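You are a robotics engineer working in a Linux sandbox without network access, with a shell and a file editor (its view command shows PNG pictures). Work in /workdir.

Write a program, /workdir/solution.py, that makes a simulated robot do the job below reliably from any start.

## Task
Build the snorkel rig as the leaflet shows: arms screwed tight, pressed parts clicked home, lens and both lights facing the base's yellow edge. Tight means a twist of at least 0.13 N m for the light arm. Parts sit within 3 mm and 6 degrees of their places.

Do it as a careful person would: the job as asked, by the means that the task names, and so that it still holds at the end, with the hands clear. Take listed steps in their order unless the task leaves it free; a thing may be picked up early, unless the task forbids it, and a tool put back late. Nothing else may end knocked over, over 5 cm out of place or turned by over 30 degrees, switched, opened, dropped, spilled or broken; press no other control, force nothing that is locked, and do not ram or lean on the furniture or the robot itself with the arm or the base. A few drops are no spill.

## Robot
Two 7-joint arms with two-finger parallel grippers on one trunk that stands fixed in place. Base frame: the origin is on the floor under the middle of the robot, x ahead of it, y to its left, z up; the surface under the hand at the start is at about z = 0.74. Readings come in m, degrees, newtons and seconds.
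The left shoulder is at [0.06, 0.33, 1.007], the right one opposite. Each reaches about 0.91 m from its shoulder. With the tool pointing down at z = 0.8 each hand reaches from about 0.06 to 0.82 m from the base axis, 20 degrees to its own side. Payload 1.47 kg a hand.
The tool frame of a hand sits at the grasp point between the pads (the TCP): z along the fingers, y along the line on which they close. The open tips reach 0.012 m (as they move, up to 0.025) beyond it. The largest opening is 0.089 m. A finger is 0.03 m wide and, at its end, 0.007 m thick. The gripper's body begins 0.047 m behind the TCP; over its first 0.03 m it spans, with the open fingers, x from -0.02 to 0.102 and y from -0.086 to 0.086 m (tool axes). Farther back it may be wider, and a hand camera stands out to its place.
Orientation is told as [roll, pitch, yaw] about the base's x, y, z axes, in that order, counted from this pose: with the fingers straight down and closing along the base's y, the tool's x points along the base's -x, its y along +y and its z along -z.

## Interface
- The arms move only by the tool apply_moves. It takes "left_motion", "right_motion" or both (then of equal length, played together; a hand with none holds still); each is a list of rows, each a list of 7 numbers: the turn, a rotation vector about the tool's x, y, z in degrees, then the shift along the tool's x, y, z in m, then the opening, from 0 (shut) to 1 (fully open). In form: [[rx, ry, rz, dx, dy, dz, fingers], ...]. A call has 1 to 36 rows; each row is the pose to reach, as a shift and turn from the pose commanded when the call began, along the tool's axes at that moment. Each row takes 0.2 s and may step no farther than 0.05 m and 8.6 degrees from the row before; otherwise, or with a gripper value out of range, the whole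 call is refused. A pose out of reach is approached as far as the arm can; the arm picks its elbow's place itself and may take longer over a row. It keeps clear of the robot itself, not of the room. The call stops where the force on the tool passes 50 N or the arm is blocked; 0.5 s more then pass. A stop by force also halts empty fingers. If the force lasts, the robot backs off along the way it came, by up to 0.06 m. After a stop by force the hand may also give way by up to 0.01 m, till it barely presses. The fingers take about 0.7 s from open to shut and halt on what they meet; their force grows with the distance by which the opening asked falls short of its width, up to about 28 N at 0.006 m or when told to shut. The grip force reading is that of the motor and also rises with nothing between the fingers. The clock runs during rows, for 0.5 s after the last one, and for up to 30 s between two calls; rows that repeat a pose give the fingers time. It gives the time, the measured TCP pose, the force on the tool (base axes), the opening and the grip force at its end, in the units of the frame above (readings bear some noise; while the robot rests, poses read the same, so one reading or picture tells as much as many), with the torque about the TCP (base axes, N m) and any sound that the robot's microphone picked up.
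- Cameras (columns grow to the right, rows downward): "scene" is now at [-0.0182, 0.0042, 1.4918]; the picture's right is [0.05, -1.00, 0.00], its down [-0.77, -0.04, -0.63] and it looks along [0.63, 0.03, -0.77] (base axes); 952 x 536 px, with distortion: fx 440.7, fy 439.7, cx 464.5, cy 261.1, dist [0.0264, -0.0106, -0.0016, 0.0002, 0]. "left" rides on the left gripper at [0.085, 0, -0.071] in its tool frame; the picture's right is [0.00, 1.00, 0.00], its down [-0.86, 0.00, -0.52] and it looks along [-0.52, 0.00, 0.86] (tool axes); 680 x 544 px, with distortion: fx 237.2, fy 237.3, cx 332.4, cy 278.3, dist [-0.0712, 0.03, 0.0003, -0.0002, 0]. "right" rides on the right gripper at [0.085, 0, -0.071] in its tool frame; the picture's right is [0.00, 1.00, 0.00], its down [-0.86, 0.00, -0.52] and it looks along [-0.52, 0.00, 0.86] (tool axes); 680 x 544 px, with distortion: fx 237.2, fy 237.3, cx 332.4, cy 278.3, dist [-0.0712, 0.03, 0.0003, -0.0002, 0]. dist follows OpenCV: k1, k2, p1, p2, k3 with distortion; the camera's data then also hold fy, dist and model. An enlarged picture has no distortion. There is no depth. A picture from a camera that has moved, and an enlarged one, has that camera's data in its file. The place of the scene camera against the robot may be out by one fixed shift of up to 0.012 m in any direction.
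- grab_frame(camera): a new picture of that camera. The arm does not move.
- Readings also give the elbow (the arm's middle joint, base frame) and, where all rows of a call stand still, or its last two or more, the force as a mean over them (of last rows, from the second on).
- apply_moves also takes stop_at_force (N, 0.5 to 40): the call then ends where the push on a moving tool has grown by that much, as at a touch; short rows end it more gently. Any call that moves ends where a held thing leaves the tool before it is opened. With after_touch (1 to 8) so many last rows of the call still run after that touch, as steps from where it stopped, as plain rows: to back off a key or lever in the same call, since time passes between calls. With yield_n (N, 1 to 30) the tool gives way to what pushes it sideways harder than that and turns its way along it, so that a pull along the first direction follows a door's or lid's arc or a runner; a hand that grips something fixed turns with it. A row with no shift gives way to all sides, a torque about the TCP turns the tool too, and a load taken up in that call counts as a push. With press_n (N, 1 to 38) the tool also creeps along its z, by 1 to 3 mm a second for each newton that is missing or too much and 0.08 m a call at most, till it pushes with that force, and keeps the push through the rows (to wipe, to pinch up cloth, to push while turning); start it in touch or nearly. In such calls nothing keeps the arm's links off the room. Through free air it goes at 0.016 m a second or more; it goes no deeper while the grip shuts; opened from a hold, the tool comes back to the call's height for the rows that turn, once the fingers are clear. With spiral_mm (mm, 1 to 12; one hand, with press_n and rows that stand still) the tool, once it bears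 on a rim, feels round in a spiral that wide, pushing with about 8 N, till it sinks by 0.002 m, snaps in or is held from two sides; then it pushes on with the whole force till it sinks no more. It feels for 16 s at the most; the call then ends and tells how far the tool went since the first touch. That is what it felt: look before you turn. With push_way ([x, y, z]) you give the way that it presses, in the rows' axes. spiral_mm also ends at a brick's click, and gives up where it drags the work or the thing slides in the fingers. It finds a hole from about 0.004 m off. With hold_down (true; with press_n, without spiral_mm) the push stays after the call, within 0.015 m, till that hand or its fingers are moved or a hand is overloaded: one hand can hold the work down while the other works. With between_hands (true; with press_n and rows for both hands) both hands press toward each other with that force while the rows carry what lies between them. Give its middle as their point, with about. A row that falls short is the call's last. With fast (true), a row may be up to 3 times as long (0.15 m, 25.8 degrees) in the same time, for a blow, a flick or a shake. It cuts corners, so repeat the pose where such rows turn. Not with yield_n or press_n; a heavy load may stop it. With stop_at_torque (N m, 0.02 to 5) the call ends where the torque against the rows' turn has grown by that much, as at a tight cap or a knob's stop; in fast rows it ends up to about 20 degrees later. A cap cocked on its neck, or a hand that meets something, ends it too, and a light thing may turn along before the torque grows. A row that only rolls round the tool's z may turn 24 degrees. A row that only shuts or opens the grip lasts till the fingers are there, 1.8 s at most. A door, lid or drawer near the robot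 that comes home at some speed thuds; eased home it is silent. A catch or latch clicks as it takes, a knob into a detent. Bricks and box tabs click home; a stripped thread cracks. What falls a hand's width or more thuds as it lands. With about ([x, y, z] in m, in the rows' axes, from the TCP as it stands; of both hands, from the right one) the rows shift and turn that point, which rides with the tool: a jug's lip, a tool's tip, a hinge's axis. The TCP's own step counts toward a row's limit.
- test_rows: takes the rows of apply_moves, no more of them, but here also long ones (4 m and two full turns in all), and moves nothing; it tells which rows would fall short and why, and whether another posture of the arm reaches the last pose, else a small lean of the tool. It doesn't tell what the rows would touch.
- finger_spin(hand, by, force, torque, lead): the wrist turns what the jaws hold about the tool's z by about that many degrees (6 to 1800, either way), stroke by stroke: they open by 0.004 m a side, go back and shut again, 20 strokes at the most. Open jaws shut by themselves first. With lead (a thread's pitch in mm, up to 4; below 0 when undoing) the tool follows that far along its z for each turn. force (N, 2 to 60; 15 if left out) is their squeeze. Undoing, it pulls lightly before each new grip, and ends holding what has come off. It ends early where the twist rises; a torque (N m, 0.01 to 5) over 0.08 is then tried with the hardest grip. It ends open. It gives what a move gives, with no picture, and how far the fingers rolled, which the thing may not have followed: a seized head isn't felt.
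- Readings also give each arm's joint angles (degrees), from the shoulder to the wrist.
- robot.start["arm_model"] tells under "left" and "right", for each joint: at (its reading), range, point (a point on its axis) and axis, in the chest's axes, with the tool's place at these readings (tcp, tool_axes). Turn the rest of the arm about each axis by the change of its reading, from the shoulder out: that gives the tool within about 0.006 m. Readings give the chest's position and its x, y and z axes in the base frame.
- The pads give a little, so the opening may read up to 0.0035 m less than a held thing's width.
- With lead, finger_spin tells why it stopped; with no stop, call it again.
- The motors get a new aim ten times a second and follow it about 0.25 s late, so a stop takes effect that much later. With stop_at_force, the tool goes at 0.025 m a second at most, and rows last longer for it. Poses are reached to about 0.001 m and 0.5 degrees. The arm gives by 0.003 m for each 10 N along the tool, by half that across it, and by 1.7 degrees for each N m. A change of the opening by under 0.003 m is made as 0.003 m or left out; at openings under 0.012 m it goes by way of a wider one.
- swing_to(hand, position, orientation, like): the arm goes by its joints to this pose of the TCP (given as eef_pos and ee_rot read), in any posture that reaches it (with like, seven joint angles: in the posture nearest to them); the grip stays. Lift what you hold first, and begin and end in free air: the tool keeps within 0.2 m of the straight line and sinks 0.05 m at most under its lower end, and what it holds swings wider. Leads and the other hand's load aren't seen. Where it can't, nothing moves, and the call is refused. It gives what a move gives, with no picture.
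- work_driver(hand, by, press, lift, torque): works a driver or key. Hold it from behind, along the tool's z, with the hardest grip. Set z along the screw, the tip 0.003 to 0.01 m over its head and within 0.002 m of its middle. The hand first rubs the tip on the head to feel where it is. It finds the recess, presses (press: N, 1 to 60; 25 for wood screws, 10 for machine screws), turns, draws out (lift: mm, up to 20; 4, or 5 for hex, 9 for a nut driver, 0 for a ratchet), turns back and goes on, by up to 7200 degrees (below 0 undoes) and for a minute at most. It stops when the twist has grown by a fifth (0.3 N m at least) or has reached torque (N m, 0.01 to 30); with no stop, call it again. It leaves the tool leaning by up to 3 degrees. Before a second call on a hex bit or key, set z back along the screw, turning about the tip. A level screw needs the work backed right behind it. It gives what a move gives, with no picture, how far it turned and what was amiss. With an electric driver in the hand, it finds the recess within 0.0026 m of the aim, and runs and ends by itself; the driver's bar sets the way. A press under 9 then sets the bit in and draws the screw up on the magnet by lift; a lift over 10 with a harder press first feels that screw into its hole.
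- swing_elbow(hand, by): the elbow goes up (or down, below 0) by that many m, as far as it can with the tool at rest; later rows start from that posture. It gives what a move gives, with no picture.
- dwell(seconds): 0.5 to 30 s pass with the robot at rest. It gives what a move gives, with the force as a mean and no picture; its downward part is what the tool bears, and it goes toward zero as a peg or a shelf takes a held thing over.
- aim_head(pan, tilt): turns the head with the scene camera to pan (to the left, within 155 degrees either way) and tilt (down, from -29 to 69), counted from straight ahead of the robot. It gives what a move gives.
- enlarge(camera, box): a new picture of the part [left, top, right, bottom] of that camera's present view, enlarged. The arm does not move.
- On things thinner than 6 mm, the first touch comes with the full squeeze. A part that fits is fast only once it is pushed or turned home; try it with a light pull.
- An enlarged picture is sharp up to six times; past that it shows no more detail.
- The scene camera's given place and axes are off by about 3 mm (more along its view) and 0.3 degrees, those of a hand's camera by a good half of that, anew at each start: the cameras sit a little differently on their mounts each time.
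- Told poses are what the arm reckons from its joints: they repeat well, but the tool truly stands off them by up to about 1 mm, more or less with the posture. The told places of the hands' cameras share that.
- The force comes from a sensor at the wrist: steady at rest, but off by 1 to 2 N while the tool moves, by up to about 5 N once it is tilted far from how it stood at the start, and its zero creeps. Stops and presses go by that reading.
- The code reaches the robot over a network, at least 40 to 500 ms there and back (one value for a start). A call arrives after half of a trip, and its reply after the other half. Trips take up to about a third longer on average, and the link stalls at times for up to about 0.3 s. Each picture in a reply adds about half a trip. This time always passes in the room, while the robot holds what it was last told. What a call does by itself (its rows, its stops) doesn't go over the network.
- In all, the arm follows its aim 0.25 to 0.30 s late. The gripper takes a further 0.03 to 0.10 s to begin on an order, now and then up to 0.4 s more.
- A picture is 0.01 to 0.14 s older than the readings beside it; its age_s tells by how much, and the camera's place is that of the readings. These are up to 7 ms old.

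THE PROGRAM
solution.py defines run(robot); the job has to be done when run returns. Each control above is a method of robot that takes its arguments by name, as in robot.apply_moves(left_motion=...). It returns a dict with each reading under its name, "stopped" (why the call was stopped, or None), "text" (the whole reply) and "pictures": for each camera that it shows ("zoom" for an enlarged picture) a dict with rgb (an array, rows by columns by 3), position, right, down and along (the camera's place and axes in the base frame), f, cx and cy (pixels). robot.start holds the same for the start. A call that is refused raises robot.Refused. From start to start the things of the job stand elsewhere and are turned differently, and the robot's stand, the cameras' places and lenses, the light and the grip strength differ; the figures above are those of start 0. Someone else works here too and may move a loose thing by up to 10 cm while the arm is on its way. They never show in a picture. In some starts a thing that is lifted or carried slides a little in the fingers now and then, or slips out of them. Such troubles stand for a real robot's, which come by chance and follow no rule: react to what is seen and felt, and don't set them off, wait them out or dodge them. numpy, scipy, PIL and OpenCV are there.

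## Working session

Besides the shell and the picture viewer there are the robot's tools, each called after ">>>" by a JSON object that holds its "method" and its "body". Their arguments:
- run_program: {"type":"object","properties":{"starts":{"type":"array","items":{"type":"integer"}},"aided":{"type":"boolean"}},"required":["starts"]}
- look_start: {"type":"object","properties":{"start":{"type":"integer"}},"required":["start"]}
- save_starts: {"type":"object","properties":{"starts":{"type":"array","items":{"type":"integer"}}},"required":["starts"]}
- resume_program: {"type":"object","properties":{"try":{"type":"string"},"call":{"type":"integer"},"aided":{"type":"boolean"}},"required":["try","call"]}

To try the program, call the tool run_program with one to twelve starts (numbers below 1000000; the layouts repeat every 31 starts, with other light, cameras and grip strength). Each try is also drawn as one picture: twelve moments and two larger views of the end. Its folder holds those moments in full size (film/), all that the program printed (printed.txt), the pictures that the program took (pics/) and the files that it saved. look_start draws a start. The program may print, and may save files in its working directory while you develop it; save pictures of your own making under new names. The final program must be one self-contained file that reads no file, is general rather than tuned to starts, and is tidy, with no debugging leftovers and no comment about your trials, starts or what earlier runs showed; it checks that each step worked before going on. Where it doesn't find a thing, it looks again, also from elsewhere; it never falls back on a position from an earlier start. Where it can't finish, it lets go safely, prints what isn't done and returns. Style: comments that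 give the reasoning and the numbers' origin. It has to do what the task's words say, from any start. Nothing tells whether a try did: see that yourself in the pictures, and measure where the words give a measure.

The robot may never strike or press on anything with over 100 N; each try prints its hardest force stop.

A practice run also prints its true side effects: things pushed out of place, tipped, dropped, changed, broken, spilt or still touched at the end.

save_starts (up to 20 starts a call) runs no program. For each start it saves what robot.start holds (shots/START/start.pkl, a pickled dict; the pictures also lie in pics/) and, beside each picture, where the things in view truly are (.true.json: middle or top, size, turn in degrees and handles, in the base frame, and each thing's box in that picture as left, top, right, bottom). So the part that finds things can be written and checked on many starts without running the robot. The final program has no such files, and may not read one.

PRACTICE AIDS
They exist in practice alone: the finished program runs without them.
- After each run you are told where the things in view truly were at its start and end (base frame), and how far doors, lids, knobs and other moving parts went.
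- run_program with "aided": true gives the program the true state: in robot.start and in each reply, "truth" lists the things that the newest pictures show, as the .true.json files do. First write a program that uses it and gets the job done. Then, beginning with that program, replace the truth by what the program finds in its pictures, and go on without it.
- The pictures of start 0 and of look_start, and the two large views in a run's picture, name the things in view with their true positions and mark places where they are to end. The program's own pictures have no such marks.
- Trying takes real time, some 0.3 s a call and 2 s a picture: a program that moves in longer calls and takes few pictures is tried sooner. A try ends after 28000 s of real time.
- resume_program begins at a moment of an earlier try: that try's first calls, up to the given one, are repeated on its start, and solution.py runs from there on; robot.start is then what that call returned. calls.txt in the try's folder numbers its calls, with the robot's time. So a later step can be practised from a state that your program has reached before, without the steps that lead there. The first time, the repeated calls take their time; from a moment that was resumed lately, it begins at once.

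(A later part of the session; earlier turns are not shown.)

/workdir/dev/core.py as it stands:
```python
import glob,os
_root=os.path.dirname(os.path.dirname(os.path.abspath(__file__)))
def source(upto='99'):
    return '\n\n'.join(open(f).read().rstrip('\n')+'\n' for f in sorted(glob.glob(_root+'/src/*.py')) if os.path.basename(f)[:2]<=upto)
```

>>> {"method": "run_program", "body": {"starts": [124,125,128,129,130,132,133,136,138,140,143,145]}}

```text
start 124: the program ran to its end; ended at 1848 s after 818 calls; force stops 0; side effects: none; picture: runs/032_start124/film.png
truly, at the start (base frame, m): rig base middle [0.515, 0.019, 0.797], turned 117.0 degrees; white dive camera middle [0.713, -0.299, 0.766], turned -94.0 degrees; anti-fog cartridge middle [0.53, -0.418, 0.766], turned -72.0 degrees; dive filter middle [0.588, -0.327, 0.78], turned -84.0 degrees; bridge bar middle [0.748, 0.085, 0.762], turned -91.0 degrees; blue grip middle [0.589, 0.212, 0.782], turned 148.0 degrees; orange float middle [0.819, 0.282, 0.761], turned -144.0 degrees; orange float middle [0.501, 0.199, 0.761], turned -146.0 degrees; blue grip middle [0.657, 0.194, 0.782], turned 114.0 degrees; orange float middle [0.782, -0.279, 0.761], turned -116.0 degrees; orange float middle [0.684, -0.124, 0.761], turned -26.0 degrees; dive housing middle [0.454, -0.212, 0.761], turned 91.0 degrees; housing lid middle [0.585, -0.181, 0.753], turned 65.0 degrees; bubble level middle [0.528, -0.33, 0.748], turned -180.0 degrees; light arm middle [0.613, 0.476, 0.809], turned -56.0 degrees; dive light middle [0.528, 0.452, 0.767], turned -121.0 degrees
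truly, at the end (base frame, m): rig base middle [0.514, 0.019, 0.797], turned 116.0 degrees; white dive camera middle [0.516, 0.011, 0.781], turned 116.0 degrees; anti-fog cartridge middle [0.5, 0.048, 0.781], turned 116.0 degrees; dive filter middle [0.54, 0.023, 0.788], turned 116.0 degrees; bridge bar middle [0.513, 0.018, 0.844], turned 116.0 degrees; blue grip middle [0.469, 0.109, 0.793], turned 129.0 degrees; orange float middle [0.47, 0.108, 0.923], turned -178.0 degrees; orange float middle [0.469, 0.109, 0.881], turned -135.0 degrees; blue grip middle [0.556, -0.072, 0.793], turned 94.0 degrees; orange float middle [0.556, -0.071, 0.923], turned -91.0 degrees; orange float middle [0.556, -0.072, 0.881], turned -14.0 degrees; dive housing middle [0.519, 0.021, 0.772], turned 116.0 degrees; housing lid middle [0.513, 0.018, 0.8], turned 116.0 degrees; bubble level middle [0.513, 0.018, 0.853], turned -139.0 degrees; light arm middle [0.47, 0.108, 0.901], turned -136.0 degrees; dive light middle [0.556, -0.072, 0.97], turned 115.0 degrees
The snorkel rig is built.

start 125: the program ran to its end; ended at 1278 s after 533 calls; force stops 0; side effects: none; picture: runs/032_start125/film.png
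truly, at the start (base frame, m): rig base middle [0.547, -0.07, 0.797], turned -90.0 degrees; white dive camera middle [0.378, -0.163, 0.766], turned -53.0 degrees; anti-fog cartridge middle [0.447, -0.514, 0.766], turned -69.0 degrees; dive filter middle [0.626, -0.331, 0.78], turned -84.0 degrees; bridge bar middle [0.66, -0.045, 0.759], turned -108.0 degrees; blue grip middle [0.687, 0.133, 0.782], turned 78.0 degrees; orange float middle [0.797, 0.161, 0.761], turned -73.0 degrees; orange float middle [0.43, -0.021, 0.761], turned 152.0 degrees; blue grip middle [0.429, 0.085, 0.782], turned 15.0 degrees; orange float middle [0.675, -0.489, 0.761], turned 4.0 degrees; orange float middle [0.615, -0.414, 0.761], turned 152.0 degrees; dive housing middle [0.465, -0.323, 0.761], turned 125.0 degrees; housing lid middle [0.718, -0.256, 0.753], turned 87.0 degrees; bubble level middle [0.542, -0.505, 0.748], turned -178.0 degrees; light arm middle [0.638, 0.313, 0.809], turned -104.0 degrees; dive light middle [0.544, 0.379, 0.765], turned 109.0 degrees
truly, at the end (base frame, m): rig base middle [0.545, -0.069, 0.797], turned -91.0 degrees; white dive camera middle [0.546, -0.062, 0.781], turned -91.0 degrees; anti-fog cartridge middle [0.546, -0.102, 0.781], turned 89.0 degrees; dive filter middle [0.52, -0.061, 0.788], turned 89.0 degrees; bridge bar middle [0.546, -0.069, 0.844], turned -90.0 degrees; blue grip middle [0.545, -0.169, 0.793], turned 47.0 degrees; orange float middle [0.547, 0.03, 0.923], turned -88.0 degrees; orange float middle [0.547, 0.031, 0.881], turned 167.0 degrees; blue grip middle [0.547, 0.031, 0.793], turned 15.0 degrees; orange float middle [0.545, -0.169, 0.923], turned 33.0 degrees; orange float middle [0.545, -0.169, 0.881], turned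 -178.0 degrees; dive housing middle [0.54, -0.069, 0.772], turned -91.0 degrees; housing lid middle [0.546, -0.069, 0.8], turned 89.0 degrees; bubble level middle [0.546, -0.069, 0.853], turned -134.0 degrees; light arm middle [0.545, -0.169, 0.901], turned 148.0 degrees; dive light middle [0.547, 0.031, 0.97], turned -90.0 degrees
The snorkel rig is built.

start 128: the program ran to its end; ended at 1215 s after 560 calls; force stops 0; side effects: none; picture: runs/032_start128/film.png
truly, at the start (base frame, m): rig base middle [0.589, -0.044, 0.797], turned -92.0 degrees; white dive camera middle [0.402, -0.13, 0.766], turned 59.0 degrees; anti-fog cartridge middle [0.5, -0.384, 0.766], turned -51.0 degrees; dive filter middle [0.628, -0.47, 0.78], turned -75.0 degrees; bridge bar middle [0.723, -0.153, 0.748], turned -102.0 degrees; blue grip middle [0.631, 0.128, 0.782], turned 140.0 degrees; orange float middle [0.794, 0.124, 0.761], turned -154.0 degrees; orange float middle [0.688, 0.053, 0.761], turned 30.0 degrees; blue grip middle [0.496, -0.024, 0.782], turned -105.0 degrees; orange float middle [0.626, -0.357, 0.761], turned -84.0 degrees; orange float middle [0.583, -0.234, 0.761], turned 164.0 degrees; dive housing middle [0.463, -0.231, 0.761], turned 104.0 degrees; housing lid middle [0.334, -0.297, 0.753], turned 83.0 degrees; bubble level middle [0.44, -0.358, 0.748], turned -149.0 degrees; light arm middle [0.582, 0.369, 0.809], turned -59.0 degrees; dive light middle [0.433, 0.333, 0.762], turned 101.0 degrees
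truly, at the end (base frame, m): rig base middle [0.587, -0.043, 0.797], turned -94.0 degrees; white dive camera middle [0.588, -0.036, 0.781], turned -94.0 degrees; anti-fog cartridge middle [0.586, -0.076, 0.781], turned 86.0 degrees; dive filter middle [0.562, -0.034, 0.788], turned 86.0 degrees; bridge bar middle [0.587, -0.043, 0.844], turned -94.0 degrees; blue grip middle [0.593, 0.056, 0.793], turned 107.0 degrees; orange float middle [0.594, 0.056, 0.923], turned -173.0 degrees; orange float middle [0.594, 0.057, 0.881], turned 24.0 degrees; blue grip middle [0.582, -0.143, 0.793], turned -123.0 degrees; orange float middle [0.581, -0.143, 0.923], turned -58.0 degrees; orange float middle [0.581, -0.144, 0.881], turned 161.0 degrees; dive housing middle [0.581, -0.043, 0.772], turned -94.0 degrees; housing lid middle [0.588, -0.044, 0.8], turned 86.0 degrees; bubble level middle [0.587, -0.043, 0.853], turned -122.0 degrees; light arm middle [0.582, -0.143, 0.901], turned -153.0 degrees; dive light middle [0.582, -0.143, 0.97], turned -94.0 degrees
The snorkel rig is built.

start 129: the program ran to its end; ended at 1370 s after 582 calls; force stops 0; side effects: none; picture: runs/032_start129/film.png
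truly, at the start (base frame, m): rig base middle [0.452, -0.114, 0.797], turned -179.0 degrees; white dive camera middle [0.553, -0.214, 0.766], turned -115.0 degrees; anti-fog cartridge middle [0.463, -0.447, 0.766], turned -77.0 degrees; dive filter middle [0.706, -0.362, 0.78], turned -85.0 degrees; bridge bar middle [0.439, 0.061, 0.748], turned -179.0 degrees; blue grip middle [0.459, 0.349, 0.782], turned -141.0 degrees; orange float middle [0.673, 0.062, 0.761], turned 57.0 degrees; orange float middle [0.814, 0.125, 0.761], turned 34.0 degrees; blue grip middle [0.622, -0.089, 0.782], turned 82.0 degrees; orange float middle [0.699, -0.266, 0.761], turned 123.0 degrees; orange float middle [0.553, -0.385, 0.761], turned -102.0 degrees; dive housing middle [0.357, -0.269, 0.761], turned 37.0 degrees; housing lid middle [0.718, -0.501, 0.753], turned 167.0 degrees; bubble level middle [0.623, -0.279, 0.748], turned 176.0 degrees; light arm middle [0.691, 0.261, 0.809], turned -89.0 degrees; dive light middle [0.412, 0.148, 0.755], turned -171.0 degrees
truly, at the end (base frame, m): rig base middle [0.418, -0.129, 0.797], turned -179.0 degrees; white dive camera middle [0.427, -0.13, 0.781], turned -179.0 degrees; anti-fog cartridge middle [0.386, -0.13, 0.781], turned 1.0 degrees; dive filter middle [0.426, -0.104, 0.788], turned 1.0 degrees; bridge bar middle [0.418, -0.13, 0.844], turned -179.0 degrees; blue grip middle [0.319, -0.131, 0.793], turned 158.0 degrees; orange float middle [0.519, -0.129, 0.923], turned 42.0 degrees; orange float middle [0.319, -0.132, 0.923], turned -4.0 degrees; blue grip middle [0.518, -0.129, 0.793], turned 84.0 degrees; orange float middle [0.518, -0.129, 0.881], turned 124.0 degrees; orange float middle [0.318, -0.132,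 0.881], turned -72.0 degrees; dive housing middle [0.418, -0.124, 0.772], turned -179.0 degrees; housing lid middle [0.418, -0.13, 0.8], turned -179.0 degrees; bubble level middle [0.418, -0.13, 0.853], turned -153.0 degrees; light arm middle [0.318, -0.131, 0.901], turned -164.0 degrees; dive light middle [0.518, -0.129, 0.97], turned -179.0 degrees
The snorkel rig is built.

start 130: the program ran to its end; ended at 1136 s after 533 calls; force stops 0; side effects: none; picture: runs/032_start130/film.png
truly, at the start (base frame, m): rig base middle [0.428, 0.1, 0.797], turned 169.0 degrees; white dive camera middle [0.656, -0.213, 0.766], turned 155.0 degrees; anti-fog cartridge middle [0.552, -0.435, 0.766], turned -57.0 degrees; dive filter middle [0.595, -0.343, 0.78], turned -91.0 degrees; bridge bar middle [0.648, 0.055, 0.762], turned -97.0 degrees; blue grip middle [0.811, 0.399, 0.782], turned -115.0 degrees; orange float middle [0.73, 0.419, 0.761], turned 123.0 degrees; orange float middle [0.736, 0.236, 0.761], turned -108.0 degrees; blue grip middle [0.853, 0.321, 0.782], turned -65.0 degrees; orange float middle [0.67, -0.335, 0.761], turned 144.0 degrees; orange float middle [0.393, -0.105, 0.761], turned -129.0 degrees; dive housing middle [0.467, -0.526, 0.761], turned -138.0 degrees; housing lid middle [0.543, -0.119, 0.753], turned -169.0 degrees; bubble level middle [0.404, -0.386, 0.748], turned -164.0 degrees; light arm middle [0.625, 0.397, 0.809], turned -78.0 degrees; dive light middle [0.517, 0.195, 0.755], turned -91.0 degrees
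truly, at the end (base frame, m): rig base middle [0.429, 0.1, 0.797], turned 169.0 degrees; white dive camera middle [0.437, 0.098, 0.781], turned 169.0 degrees; anti-fog cartridge middle [0.396, 0.105, 0.781], turned -11.0 degrees; dive filter middle [0.441, 0.123, 0.788], turned -11.0 degrees; bridge bar middle [0.428, 0.099, 0.844], turned -11.0 degrees; blue grip middle [0.33, 0.118, 0.793], turned -161.0 degrees; orange float middle [0.527, 0.08, 0.923], turned 97.0 degrees; orange float middle [0.33, 0.118, 0.881], turned -145.0 degrees; blue grip middle [0.527, 0.08, 0.793], turned -91.0 degrees; orange float middle [0.33, 0.119, 0.923], turned -152.0 degrees; orange float middle [0.526, 0.08, 0.881], turned -95.0 degrees; dive housing middle [0.43, 0.106, 0.772], turned 169.0 degrees; housing lid middle [0.428, 0.099, 0.8], turned 169.0 degrees; bubble level middle [0.428, 0.099, 0.853], turned -99.0 degrees; light arm middle [0.33, 0.119, 0.901], turned 16.0 degrees; dive light middle [0.526, 0.08, 0.97], turned 169.0 degrees
The snorkel rig is built.

start 132: the program ran to its end; ended at 1600 s after 782 calls; force stops 0; side effects: none; picture: runs/032_start132/film.png
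truly, at the start (base frame, m): rig base middle [0.433, 0.017, 0.797], turned -169.0 degrees; white dive camera middle [0.773, -0.242, 0.766], turned -33.0 degrees; anti-fog cartridge middle [0.567, -0.396, 0.766], turned -68.0 degrees; dive filter middle [0.566, -0.322, 0.78], turned -115.0 degrees; bridge bar middle [0.649, 0.028, 0.748], turned -97.0 degrees; blue grip middle [0.44, 0.187, 0.782], turned -44.0 degrees; orange float middle [0.52, 0.228, 0.761], turned -77.0 degrees; orange float middle [0.739, 0.317, 0.761], turned 88.0 degrees; blue grip middle [0.756, 0.463, 0.782], turned -175.0 degrees; orange float middle [0.725, -0.377, 0.761], turned 155.0 degrees; orange float middle [0.653, -0.157, 0.761], turned -169.0 degrees; dive housing middle [0.431, -0.382, 0.761], turned 126.0 degrees; housing lid middle [0.521, -0.099, 0.753], turned -160.0 degrees; bubble level middle [0.7, -0.47, 0.748], turned -103.0 degrees; light arm middle [0.577, 0.39, 0.809], turned -114.0 degrees; dive light middle [0.499, 0.397, 0.767], turned -119.0 degrees
truly, at the end (base frame, m): rig base middle [0.402, 0.037, 0.797], turned -170.0 degrees; white dive camera middle [0.411, 0.038, 0.781], turned -170.0 degrees; anti-fog cartridge middle [0.37, 0.03, 0.781], turned 11.0 degrees; dive filter middle [0.406, 0.063, 0.788], turned -169.0 degrees; bridge bar middle [0.402, 0.036, 0.844], turned -170.0 degrees; blue grip middle [0.5, 0.054, 0.793], turned -64.0 degrees; orange float middle [0.5, 0.054, 0.881], turned -96.0 degrees; orange float middle [0.501, 0.054, 0.923], turned 53.0 degrees; blue grip middle [0.304, 0.018, 0.793], turned 121.0 degrees; orange float middle [0.304, 0.018, 0.923], turned -149.0 degrees; orange float middle [0.305, 0.018, 0.881], turned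 -129.0 degrees; dive housing middle [0.401, 0.043, 0.772], turned -170.0 degrees; housing lid middle [0.402, 0.036, 0.8], turned -170.0 degrees; bubble level middle [0.402, 0.036, 0.853], turned -47.0 degrees; light arm middle [0.304, 0.018, 0.901], turned -177.0 degrees; dive light middle [0.304, 0.018, 0.97], turned -170.0 degrees
The snorkel rig is built.

start 133: the program ran to its end; ended at 1601 s after 627 calls; force stops 0; side effects: none; picture: runs/032_start133/film.png
truly, at the start (base frame, m): rig base middle [0.52, -0.24, 0.797], turned 172.0 degrees; white dive camera middle [0.699, -0.377, 0.766], turned -68.0 degrees; anti-fog cartridge middle [0.544, -0.481, 0.766], turned -64.0 degrees; dive filter middle [0.608, -0.421, 0.78], turned -79.0 degrees; bridge bar middle [0.681, -0.08, 0.752], turned -166.0 degrees; blue grip middle [0.389, 0.123, 0.782], turned 6.0 degrees; orange float middle [0.807, 0.265, 0.761], turned 0.0 degrees; orange float middle [0.706, 0.162, 0.761], turned -6.0 degrees; blue grip middle [0.646, 0.102, 0.782], turned -67.0 degrees; orange float middle [0.888, -0.468, 0.761], turned -171.0 degrees; orange float middle [0.655, -0.562, 0.761], turned -162.0 degrees; dive housing middle [0.479, -0.393, 0.761], turned -78.0 degrees; housing lid middle [0.494, -0.055, 0.753], turned -128.0 degrees; bubble level middle [0.476, -0.586, 0.748], turned 131.0 degrees; light arm middle [0.724, 0.343, 0.809], turned -94.0 degrees; dive light middle [0.62, 0.408, 0.76], turned 165.0 degrees
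truly, at the end (base frame, m): rig base middle [0.485, -0.242, 0.797], turned 173.0 degrees; white dive camera middle [0.494, -0.244, 0.781], turned 173.0 degrees; anti-fog cartridge middle [0.453, -0.238, 0.781], turned -7.0 degrees; dive filter middle [0.497, -0.217, 0.788], turned -7.0 degrees; bridge bar middle [0.485, -0.243, 0.844], turned 173.0 degrees; blue grip middle [0.387, -0.23, 0.793], turned -33.0 degrees; orange float middle [0.386, -0.23, 0.923], turned -52.0 degrees; orange float middle [0.386, -0.23, 0.881], turned -43.0 degrees; blue grip middle [0.584, -0.256, 0.793], turned -90.0 degrees; orange float middle [0.584, -0.255, 0.923], turned -148.0 degrees; orange float middle [0.584, -0.255, 0.881], turned -140.0 degrees; dive housing middle [0.486, -0.236, 0.772], turned 173.0 degrees; housing lid middle [0.485, -0.243, 0.8], turned 172.0 degrees; bubble level middle [0.485, -0.243, 0.853], turned -176.0 degrees; light arm middle [0.386, -0.23, 0.901], turned -163.0 degrees; dive light middle [0.386, -0.23, 0.97], turned 173.0 degrees
The snorkel rig is built.

start 136: the program ran to its end; ended at 1346 s after 551 calls; force stops 0; side effects: none; picture: runs/032_start136/film.png
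truly, at the start (base frame, m): rig base middle [0.491, 0.065, 0.797], turned 9.0 degrees; white dive camera middle [0.728, -0.317, 0.766], turned -131.0 degrees; anti-fog cartridge middle [0.465, -0.357, 0.766], turned -35.0 degrees; dive filter middle [0.549, -0.269, 0.78], turned -106.0 degrees; bridge bar middle [0.694, 0.111, 0.762], turned -91.0 degrees; blue grip middle [0.633, 0.546, 0.782], turned 164.0 degrees; orange float middle [0.447, 0.211, 0.761], turned 12.0 degrees; orange float middle [0.712, 0.418, 0.761], turned -105.0 degrees; blue grip middle [0.558, 0.22, 0.782], turned -31.0 degrees; orange float middle [0.577, -0.399, 0.761], turned -93.0 degrees; orange float middle [0.675, -0.135, 0.761], turned -11.0 degrees; dive housing middle [0.445, -0.134, 0.761], turned 38.0 degrees; housing lid middle [0.586, -0.057, 0.753], turned 17.0 degrees; bubble level middle [0.616, -0.333, 0.748], turned 32.0 degrees; light arm middle [0.546, 0.372, 0.809], turned -103.0 degrees; dive light middle [0.615, 0.315, 0.755], turned -179.0 degrees
truly, at the end (base frame, m): rig base middle [0.49, 0.064, 0.797], turned 9.0 degrees; white dive camera middle [0.483, 0.064, 0.781], turned 9.0 degrees; anti-fog cartridge middle [0.523, 0.07, 0.781], turned 9.0 degrees; dive filter middle [0.486, 0.038, 0.788], turned -171.0 degrees; bridge bar middle [0.49, 0.065, 0.844], turned 9.0 degrees; blue grip middle [0.589, 0.081, 0.793], turned 127.0 degrees; orange float middle [0.391, 0.051, 0.881], turned -9.0 degrees; orange float middle [0.59, 0.081, 0.923], turned -142.0 degrees; blue grip middle [0.392, 0.05, 0.793], turned -52.0 degrees; orange float middle [0.391, 0.05, 0.923], turned -23.0 degrees; orange float middle [0.588, 0.081, 0.881], turned 13.0 degrees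; dive housing middle [0.491, 0.059, 0.772], turned 9.0 degrees; housing lid middle [0.49, 0.065, 0.8], turned 9.0 degrees; bubble level middle [0.49, 0.065, 0.853], turned 72.0 degrees; light arm middle [0.589, 0.081, 0.901], turned -143.0 degrees; dive light middle [0.391, 0.05, 0.97], turned 8.0 degrees
The snorkel rig is built.

start 138: the program ran to its end; ended at 1178 s after 525 calls; force stops 0; side effects: none; picture: runs/032_start138/film.png
truly, at the start (base frame, m): rig base middle [0.584, -0.136, 0.797], turned -7.0 degrees; white dive camera middle [0.497, -0.412, 0.766], turned 107.0 degrees; anti-fog cartridge middle [0.397, -0.286, 0.766], turned -71.0 degrees; dive filter middle [0.485, -0.266, 0.78], turned -56.0 degrees; bridge bar middle [0.61, 0.135, 0.762], turned -86.0 degrees; blue grip middle [0.455, 0.262, 0.782], turned -98.0 degrees; orange float middle [0.689, 0.236, 0.761], turned -173.0 degrees; orange float middle [0.852, 0.325, 0.761], turned 76.0 degrees; blue grip middle [0.607, 0.323, 0.782], turned 86.0 degrees; orange float middle [0.57, -0.367, 0.761], turned -177.0 degrees; orange float middle [0.374, -0.188, 0.761], turned 16.0 degrees; dive housing middle [0.409, -0.002, 0.761], turned -173.0 degrees; housing lid middle [0.679, -0.301, 0.753], turned 42.0 degrees; bubble level middle [0.674, -0.382, 0.748], turned -150.0 degrees; light arm middle [0.667, 0.474, 0.809], turned -101.0 degrees; dive light middle [0.425, 0.373, 0.755], turned 103.0 degrees
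truly, at the end (base frame, m): rig base middle [0.584, -0.136, 0.797], turned -7.0 degrees; white dive camera middle [0.576, -0.134, 0.781], turned -7.0 degrees; anti-fog cartridge middle [0.617, -0.139, 0.781], turned -8.0 degrees; dive filter middle [0.573, -0.16, 0.788], turned -8.0 degrees; bridge bar middle [0.584, -0.135, 0.844], turned -7.0 degrees; blue grip middle [0.484, -0.122, 0.793], turned -132.0 degrees; orange float middle [0.485, -0.122, 0.923], turned 150.0 degrees; orange float middle [0.683, -0.148, 0.923], turned 69.0 degrees; blue grip middle [0.683, -0.147, 0.793], turned 44.0 degrees; orange float middle [0.683, -0.147, 0.881], turned -146.0 degrees; orange float middle [0.485, -0.122, 0.881], turned 3.0 degrees; dive housing middle [0.583, -0.141, 0.772], turned -8.0 degrees; housing lid middle [0.584, -0.135, 0.8], turned -8.0 degrees; bubble level middle [0.584, -0.135, 0.853], turned -127.0 degrees; light arm middle [0.683, -0.147, 0.901], turned 159.0 degrees; dive light middle [0.683, -0.147, 0.97], turned -7.0 degrees
The snorkel rig is built.

start 140: the program ran to its end; ended at 1250 s after 513 calls; force stops 0; side effects: none; picture: runs/032_start140/film.png
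truly, at the start (base frame, m): rig base middle [0.494, 0.044, 0.797], turned 128.0 degrees; white dive camera middle [0.732, -0.414, 0.766], turned -178.0 degrees; anti-fog cartridge middle [0.469, -0.343, 0.766], turned -93.0 degrees; dive filter middle [0.573, -0.347, 0.78], turned -86.0 degrees; bridge bar middle [0.768, 0.038, 0.762], turned -81.0 degrees; blue grip middle [0.645, -0.082, 0.782], turned 83.0 degrees; orange float middle [0.559, -0.151, 0.761], turned -171.0 degrees; orange float middle [0.765, 0.21, 0.761], turned 32.0 degrees; blue grip middle [0.48, -0.148, 0.782], turned 178.0 degrees; orange float middle [0.661, -0.249, 0.761], turned -17.0 degrees; orange float middle [0.745, -0.287, 0.761], turned 167.0 degrees; dive housing middle [0.7, -0.556, 0.761], turned -179.0 degrees; housing lid middle [0.511, -0.233, 0.753], turned -13.0 degrees; bubble level middle [0.709, -0.164, 0.748], turned -70.0 degrees; light arm middle [0.654, 0.372, 0.809], turned -70.0 degrees; dive light middle [0.605, 0.37, 0.767], turned -156.0 degrees
truly, at the end (base frame, m): rig base middle [0.494, 0.044, 0.797], turned 128.0 degrees; white dive camera middle [0.497, 0.037, 0.781], turned 127.0 degrees; anti-fog cartridge middle [0.472, 0.069, 0.781], turned -52.0 degrees; dive filter middle [0.519, 0.053, 0.788], turned 128.0 degrees; bridge bar middle [0.493, 0.043, 0.844], turned -52.0 degrees; blue grip middle [0.554, -0.036, 0.793], turned 77.0 degrees; orange float middle [0.554, -0.036, 0.881], turned -148.0 degrees; orange float middle [0.433, 0.122, 0.881], turned 9.0 degrees; blue grip middle [0.433, 0.123, 0.793], turned -159.0 degrees; orange float middle [0.554, -0.036, 0.923], turned 21.0 degrees; orange float middle [0.432, 0.123, 0.923],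 turned -140.0 degrees; dive housing middle [0.498, 0.047, 0.772], turned 128.0 degrees; housing lid middle [0.493, 0.043, 0.8], turned 128.0 degrees; bubble level middle [0.493, 0.043, 0.853], turned -44.0 degrees; light arm middle [0.432, 0.123, 0.901], turned -108.0 degrees; dive light middle [0.554, -0.036, 0.97], turned 126.0 degrees
The snorkel rig is built.

start 143: the program ran to its end; ended at 1481 s after 645 calls; force stops 0; side effects: none; picture: runs/032_start143/film.png
truly, at the start (base frame, m): rig base middle [0.429, 0.045, 0.797], turned 96.0 degrees; white dive camera middle [0.4, -0.213, 0.766], turned 116.0 degrees; anti-fog cartridge middle [0.391, -0.314, 0.766], turned -79.0 degrees; dive filter middle [0.642, -0.248, 0.78], turned -124.0 degrees; bridge bar middle [0.682, 0.118, 0.762], turned -92.0 degrees; blue grip middle [0.561, 0.043, 0.782], turned -16.0 degrees; orange float middle [0.57, -0.034, 0.761], turned 32.0 degrees; orange float middle [0.811, 0.286, 0.761], turned -25.0 degrees; blue grip middle [0.675, 0.415, 0.782], turned -169.0 degrees; orange float middle [0.792, -0.342, 0.761], turned 136.0 degrees; orange float middle [0.295, -0.18, 0.761], turned -120.0 degrees; dive housing middle [0.503, -0.212, 0.761], turned -104.0 degrees; housing lid middle [0.683, -0.114, 0.753], turned 56.0 degrees; bubble level middle [0.662, -0.379, 0.748], turned 60.0 degrees; light arm middle [0.49, 0.486, 0.809], turned -55.0 degrees; dive light middle [0.631, 0.538, 0.755], turned -164.0 degrees
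truly, at the end (base frame, m): rig base middle [0.407, 0.022, 0.797], turned 97.0 degrees; white dive camera middle [0.408, 0.015, 0.781], turned 97.0 degrees; dive filter middle [0.434, 0.017, 0.788], turned -83.0 degrees; bridge bar middle [0.406, 0.022, 0.844], turned -83.0 degrees; blue grip middle [0.418, -0.077, 0.793], turned -24.0 degrees; orange float middle [0.418, -0.077, 0.881], turned 99.0 degrees; orange float middle [0.395, 0.121, 0.923], turned -63.0 degrees; blue grip middle [0.394, 0.122, 0.793], turned 152.0 degrees; orange float middle [0.418, -0.077, 0.923], turned 173.0 degrees; orange float middle [0.395, 0.121, 0.881], turned -97.0 degrees; dive housing middle [0.413, 0.023, 0.772], turned 97.0 degrees; housing lid middle [0.406, 0.022, 0.8], turned 97.0 degrees; bubble level middle [0.406, 0.022, 0.853], turned 112.0 degrees; light arm middle [0.395, 0.122, 0.901], turned -124.0 degrees; dive light middle [0.395, 0.122, 0.97], turned 96.0 degrees; light arm middle [0.418, -0.077, 0.901], turned -124.0 degrees
The snorkel rig is built.

start 145: the program ran to its end; ended at 1540 s after 695 calls; force stops 0; side effects: none; picture: runs/032_start145/film.png
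truly, at the start (base frame, m): rig base middle [0.456, -0.204, 0.797], turned -179.0 degrees; white dive camera middle [0.465, -0.552, 0.766], turned -85.0 degrees; anti-fog cartridge middle [0.434, -0.495, 0.766], turned -104.0 degrees; dive filter middle [0.482, -0.415, 0.78], turned -106.0 degrees; bridge bar middle [0.718, -0.097, 0.756], turned 96.0 degrees; blue grip middle [0.446, 0.138, 0.782], turned -91.0 degrees; orange float middle [0.495, -0.1, 0.761], turned 149.0 degrees; orange float middle [0.453, 0.029, 0.761], turned -152.0 degrees; blue grip middle [0.605, 0.131, 0.782], turned 53.0 degrees; orange float middle [0.638, -0.196, 0.761], turned 142.0 degrees; orange float middle [0.62, -0.626, 0.761], turned 169.0 degrees; dive housing middle [0.643, -0.321, 0.761], turned -23.0 degrees; housing lid middle [0.709, -0.45, 0.753], turned -165.0 degrees; bubble level middle [0.483, -0.298, 0.748], turned 173.0 degrees; light arm middle [0.526, 0.357, 0.809], turned -78.0 degrees; dive light middle [0.415, 0.354, 0.767], turned -155.0 degrees
truly, at the end (base frame, m): rig base middle [0.42, -0.215, 0.797], turned -180.0 degrees; white dive camera middle [0.428, -0.217, 0.781], turned -180.0 degrees; anti-fog cartridge middle [0.387, -0.216, 0.781], turned 0.0 degrees; dive filter middle [0.428, -0.19, 0.788], turned -180.0 degrees; bridge bar middle [0.419, -0.217, 0.844], turned 0.0 degrees; blue grip middle [0.32, -0.217, 0.793], turned -125.0 degrees; orange float middle [0.52, -0.216, 0.881], turned 149.0 degrees; orange float middle [0.32, -0.217, 0.881], turned -167.0 degrees; blue grip middle [0.52, -0.216, 0.793], turned 25.0 degrees; orange float middle [0.52, -0.217, 0.923], turned -143.0 degrees; orange float middle [0.32, -0.216, 0.923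], turned -146.0 degrees; dive housing middle [0.42, -0.21, 0.772], turned -180.0 degrees; housing lid middle [0.42, -0.216, 0.8], turned -180.0 degrees; bubble level middle [0.419, -0.217, 0.853], turned -113.0 degrees; light arm middle [0.32, -0.217, 0.901], turned -155.0 degrees; dive light middle [0.32, -0.217, 0.97], turned -180.0 degrees
The snorkel rig is built.
```

```bash
cd /workdir; ls; ls runs | grep ^032_; wc -l src/*; pgrep -af t_logic; tail -20 /tmp/syn_a.txt
```

```text
dev
pics
runs
shots
solution.py
src
start0
032_start124
032_start125
032_start128
032_start129
032_start130
032_start132
032_start133
032_start136
032_start138
032_start140
032_start143
032_start145
    10 src/00_head.py
   242 src/10_shapes.py
   344 src/15_parts.py
   185 src/20_fit.py
   191 src/25_find.py
   307 src/28_bench.py
    86 src/29_camera.py
   250 src/30_hand.py
   237 src/40_plan.py
   674 src/50_work.py
  2526 total
115 66s light light
116 46s bar
117 121s camera light
118 38s light light light
119 32s housing float light
120 44s bar light
121 45s housing
122 59s light light
123 37s housing arm light
124 35s bar light
125 29s light
126 39s bar light
127 21s arm light
128 28s camera arm
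129 20s arm
130 29s bar arm
131 36s light light light
132 23s
133 30s light
134 27s light
```

```bash
cd /workdir; cat dev/nd; cat dev/mk; cat dev/mkexp.py; W=170 dev/nd $(ls runs | grep ^032_) | head -150
```

```text
#!/bin/bash
# compact notable lines
W=${W:-150} /workdir/dev/nt "$@" | grep -v "SPIRAL\|NOGO.*slipped\|== " | sed 's/TROUBLE the \(.*\) slipped out of the hand/slip \1/; s/ at \[\([-0-9 ]*\)\]y.* [0-9]*\/[0-9]*$/ \1/'
#!/bin/bash
cd /workdir && python3 dev/mkexp.py 99 "$@" dev/trace.py && python3 dev/names.py
import sys; sys.path.insert(0,'/workdir/dev')
import core
extra=''.join(open(f).read()+'\n' for f in sys.argv[2:])
open('/workdir/solution.py','w').write(core.source(sys.argv[1])+'\n'+extra)
## 032_start124
21c14 SEEK far 25s #1
61c20 HEADING d[0 0 0]r[0 0 0] [0.52 0.56] 
114c53 HEADING d[0 0 0]r[0 0 0] [0.45 0.58] 
159c78 HEADING d[0 0 0]r[0 0 0] [0.47 0.56] 
185c93 SLID hold camera w30.1 d[-0.3 -0.1 4.7]r[0 -0.1 0 ] [0.64 0.82] #18
206c105 HEADING d[0 0 0]r[0 0 0] [0.49 0.54] 
248c131 HEADING d[0 0 0]r[0 0 0] [0.53 0.54] 
304c162 HEADING d[0 0 0]r[0 0 0] [0.55 0.55] 
356c186 HEADING d[0 0 0]r[0 0 0] [0.54 0.54] 
399c209 HEADING d[0 0 0]r[0 0 0] [0.49 0.52] 
515c229 slip bar
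520c235 SEEK far 2s bar:0.85 [393.4 -165.1 743.9]y176.6l1.9 #55
520c235 HEADING d[0 0 0]r[0 0 0] [0.5 0.5] 
611c257 slip bar
616c263 SEEK far 2s bar:0.85 [391.9 -178.6 744.1]y175.9l2.0 #60
616c263 HEADING d[0 0 0]r[0 0 0] [0.49 0.49] 
703c284 slip bar
708c290 SEEK far 2s bar:0.86 [392.8 -178.8 744 ]y175.8l2.0 #65
708c290 HEADING d[0 0 0]r[0 0 0] [0.5 0.5] 
779c308 LOW inspect bar l d[-0.9 0.1 -0.1]r[0 -0.3 0.3] 0.61 n3 #69
842c338 SEEK far 3s base:0.73 [519.2 17.1 740 ]y117.0l0.1 moved36 #75
842c338 HEADING d[0 0 0]r[0 0 0] [0.47 0.52] 
842c339 HEADING d[0 0 0]r[0 0 0] [0.48 0.58] 
886c354 SLID hold arm w15.5 d[0 0 6.5]r[0 0.1 0 ] [0.6 0.73] #78
987c370 HEADING d[0 0 0]r[0 0 0] [0.52 0.57] 
1104c394 HEADING d[0 0 0]r[0 0 0] [0.53 0.53] 
1152c419 HEADING d[0 0 0]r[0 0 0] [0.54 0.54] 
1203c442 HEADING d[0 0 0]r[0 0 0] [0.53 0.53] 
1246c464 HEADING d[0 0 0]r[0 0 0] [0.55 0.55] 
1290c486 HEADING d[0 0 0]r[0 0 0] [0.53 0.53] 
1398c556 STUCK
1420c574 STUCK
1422c575 TROUBLE the light doesn't go in
1521c621 TROUBLE the light has moved
1593c654 PECK
1644c690 STUCK
1654c701 PECK
1705c737 STUCK
1706c738 TROUBLE the light doesn't go in
1848c818 END cpu623
## 032_start125
21c14 SEEK far 32s #1
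1278c533 END cpu258
## 032_start128
19c14 SEEK far 24s housing:0.63 #1
1064c470 slip light
1069c476 SEEK far 1s light:0.90 [297.1 22.4 751.9]y88.5l80.7 #109
1131c508 SLID hold light w62.0 d[2.9 0 3.4]r[0 0 0] [0.52 0.93] #117
1131c508 STUCK
1155c527 HEADING d[0.1 -0.3 0 ]r[0 0 1.3] [0.7 0.7] 
1215c560 END cpu322
## 032_start129
20c14 SEEK far 10s housing:0.64 #1
414c212 LOW inspect bar r [437.8 61 739.1]y-178.6l0.1 d[-0.3 0.7 -0.9]r[0 0.1 -0.2] 0.61 n3 #47
449c221 slip bar
453c227 SEEK far 2s bar:0.84 [431.5 56.4 743 ]y3.7l1.5 #49
680c307 SLID hold arm w15.7 d[-0.1 0.1 11.1]r[-0.2 0 0 ] [0.54 0.77] #66
1195c491 PECK
1339c565 PECK
1370c582 END cpu337
## 032_start130
20c14 SEEK far 21s rest:0.00 #1
129c68 TROUBLE the cartridge has moved
132c74 SEEK far 0s cartridge:0.91 [552.5 -447.3 740 ]y123.7l0.2 moved17 #13
1034c486 SHORT r [411 324 871]y173l[-6 -49] for [412 323 823]y173l[-6 -49] [54 68 49 53 -95 87 108]
1034c486 NOGO r [412 323 823]y173l[-6 -49] 15s q[54 68 49 53 -95 87 108] at [411 324 871]y173l[-6 -49] 
1136c533 END cpu273
## 032_start132
21c14 SEEK far 18s #1
154c80 LOW inspect camera r d[0 4 12.3]r[1.4 -17.2 -64.8] 0.22 n1 #16
174c84 TROUBLE the jaws missed the camera
180c90 SEEK far 0s camera:0.80 [727.1 -162.6 740 ]y-33.2l0.1 moved90 #17
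293c163 SLID hold filter w4.8 d[-0.5 0.1 3 ]r[0.1 -0.1 0 ] [0.77 0.81] #34
438c233 LOW inspect bar l d[0.3 -0.1 0.5]r[0 0.2 0.1] 0.59 n2 #54
799c330 HEADING d[-1.3 1.7 0 ]r[0 0 -1.5] [0.76 0.76] 
1102c487 STUCK
1125c505 STUCK
1127c506 TROUBLE the light doesn't go in
1273c575 HEADING d[-1.7 3.5 0 ]r[0 0 -1.6] [0.42 0.67] 
1330c606 STUCK
1334c612 SLID hold light w62.2 d[0.5 0 -3.3]r[0.4 0 -0.2] [0.71 0.88] #135
1358c629 STUCK
1361c635 SLID hold light w62.2 d[0.6 0 -3.4]r[0.2 0 0 ] [0.71 0.87] #141
1385c652 STUCK
1388c658 SLID hold light w62.2 d[0.4 0 -3.4]r[-0.1 0 0.1] [0.67 0.86] #147
1413c675 STUCK
1416c681 SLID hold light w62.2 d[0.7 0.1 -3.4]r[-0.3 0 0.1] [0.61 0.83] #153
1440c698 STUCK
1462c716 STUCK
1464c717 TROUBLE the light doesn't go in
1600c782 END cpu439
## 032_start133
22c14 SEEK far 14s housing:0.64 #1
91c33 slip housing
95c39 SEEK far 3s housing:0.67 [493.9 -344.2 740 ]y-143.3l0.0 #5
241c110 SLID hold camera w30.1 d[-0.5 0.1 3.8]r[0 0.3 0.1] [0.59 0.79] #22
1251c469 TROUBLE the light has moved
1334c508 STUCK
1368c529 STUCK
1372c531 TROUBLE the light doesn't go in
1403c544 HEADING d[2.2 -1 0.1]r[0 0 1.3] [0.65 0.65] 
1568c610 PECK
1601c627 END cpu295
## 032_start136
24c14 SEEK far 21s rest:0.00 housing:0.63 #1
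310c149 SLID hold filter w4.9 d[0.4 0.3 3.7]r[-0.3 0.1 0 ] [0.78 0.92] #32
310c149 STUCK
1099c425 STUCK
1259c507 UNREACH left hand would fall short: row 26, 27, 28 (row 26: the arm would meet the other arm; short by 0.008 m and 0.0 degrees; no clear posture reaches the last
1259c507 NOGO l [290 -205 807]y30l[20 -35] 0s q[-59 100 104 66 -66 110 -100] at [604 436 804]y65l[-36 17] 
1320c537 PECK
1345c551 END cpu256
## 032_start138
19c14 SEEK far 15s rest:0.65 #1
628c278 LOW inspect arm r [400.5 18.8 740.4]y-134.9l0.3 d[1.3 -1.1 0.4]r[0.1 0.3 0.1] 0.61 n2 #65
759c307 LOW inspect float r d[-1.1 -0.4 0.1]r[0.1 -0.1 0 ] 0.0 n1 #72
767c311 TROUBLE the jaws missed the float
770c317 SEEK far 0s float:0.77 [419.9 -101.4 740 ]y-0.0l0.0 moved99 #73
1178c525 END cpu260
## 032_start140
21c14 SEEK far 38s rest:0.00 housing:0.64 #1
294c141 SLID hold filter w4.8 d[0 0 3.5]r[0 0 -0.1] [0.77 0.83] #29
775c286 HEADING d[-0.2 -1.4 0.1]r[0 0 -1.1] [0.66 0.66] 
1176c476 SLID hold light w62.1 d[2 0.1 5.4]r[-0.1 0 0.1] [0.64 0.93] #112
1250c513 END cpu287
## 032_start143
19c14 SEEK far 28s rest:0.00 housing:0.61 #1
63c21 HEADING d[0 0 0]r[0 0 0] [0.53 0.54] 
123c52 HEADING d[0 0 0]r[0 0 0] [0.53 0.53] 
179c79 HEADING d[0 0 0]r[0 0 0] [0.52 0.52] 
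200c90 slip camera
205c96 SEEK far 7s camera:0.00 #18
205c96 HEADING d[0 0 0]r[0 0 0] [0.42 0.46] 
205c96 HUNT camera
223c100 SEEK near 3s camera:0.85 [452.7 -183.1 755.7]y-63.1l91.7 #19
368c157 HEADING d[0 0 0]r[0 0 0] [0.5 0.5] 
411c182 STUCK
936c366 HEADING d[0 0 0]r[0 0 0] [0.54 0.54] 
1132c458 HEADING d[0 0 0]r[0 0 0] [0.54 0.55] 
1255c518 PECK
1262c523 STUCK
1312c558 slip light
1315c564 SEEK far 1s light:0.86 [607.9 540.7 751.4]y-162.3l80.3 #129
1315c564 HEADING d[0 0 0]r[0 0 0] [0.49 0.49] 
1367c591 UNREACH left hand would fall short: row 21, 22, 23, 24, 25, 26, 27, 28, 29 (row 21: the arm would meet the other arm; short by 0.002 m and 9.0 degrees; no clear 
1367c591 NOGO l [251 -208 816]y-150l[20 -35] 0s q[9 64 78 100 -66 75 -47] at [295 -183 820]y30l[0 0] 
1367c592 UNREACH left hand would fall short: row 5 (row 5: the arm would meet the other arm; short by 0.054 m and 2.0 degrees; another posture of the arm reaches the last
1367c592 NOGO l [261 -203 823]y30l[15 -26] 0s q[9 64 78 100 -66 75 -47] at [295 -183 820]y30l[0 0] 
1481c645 END cpu394
```

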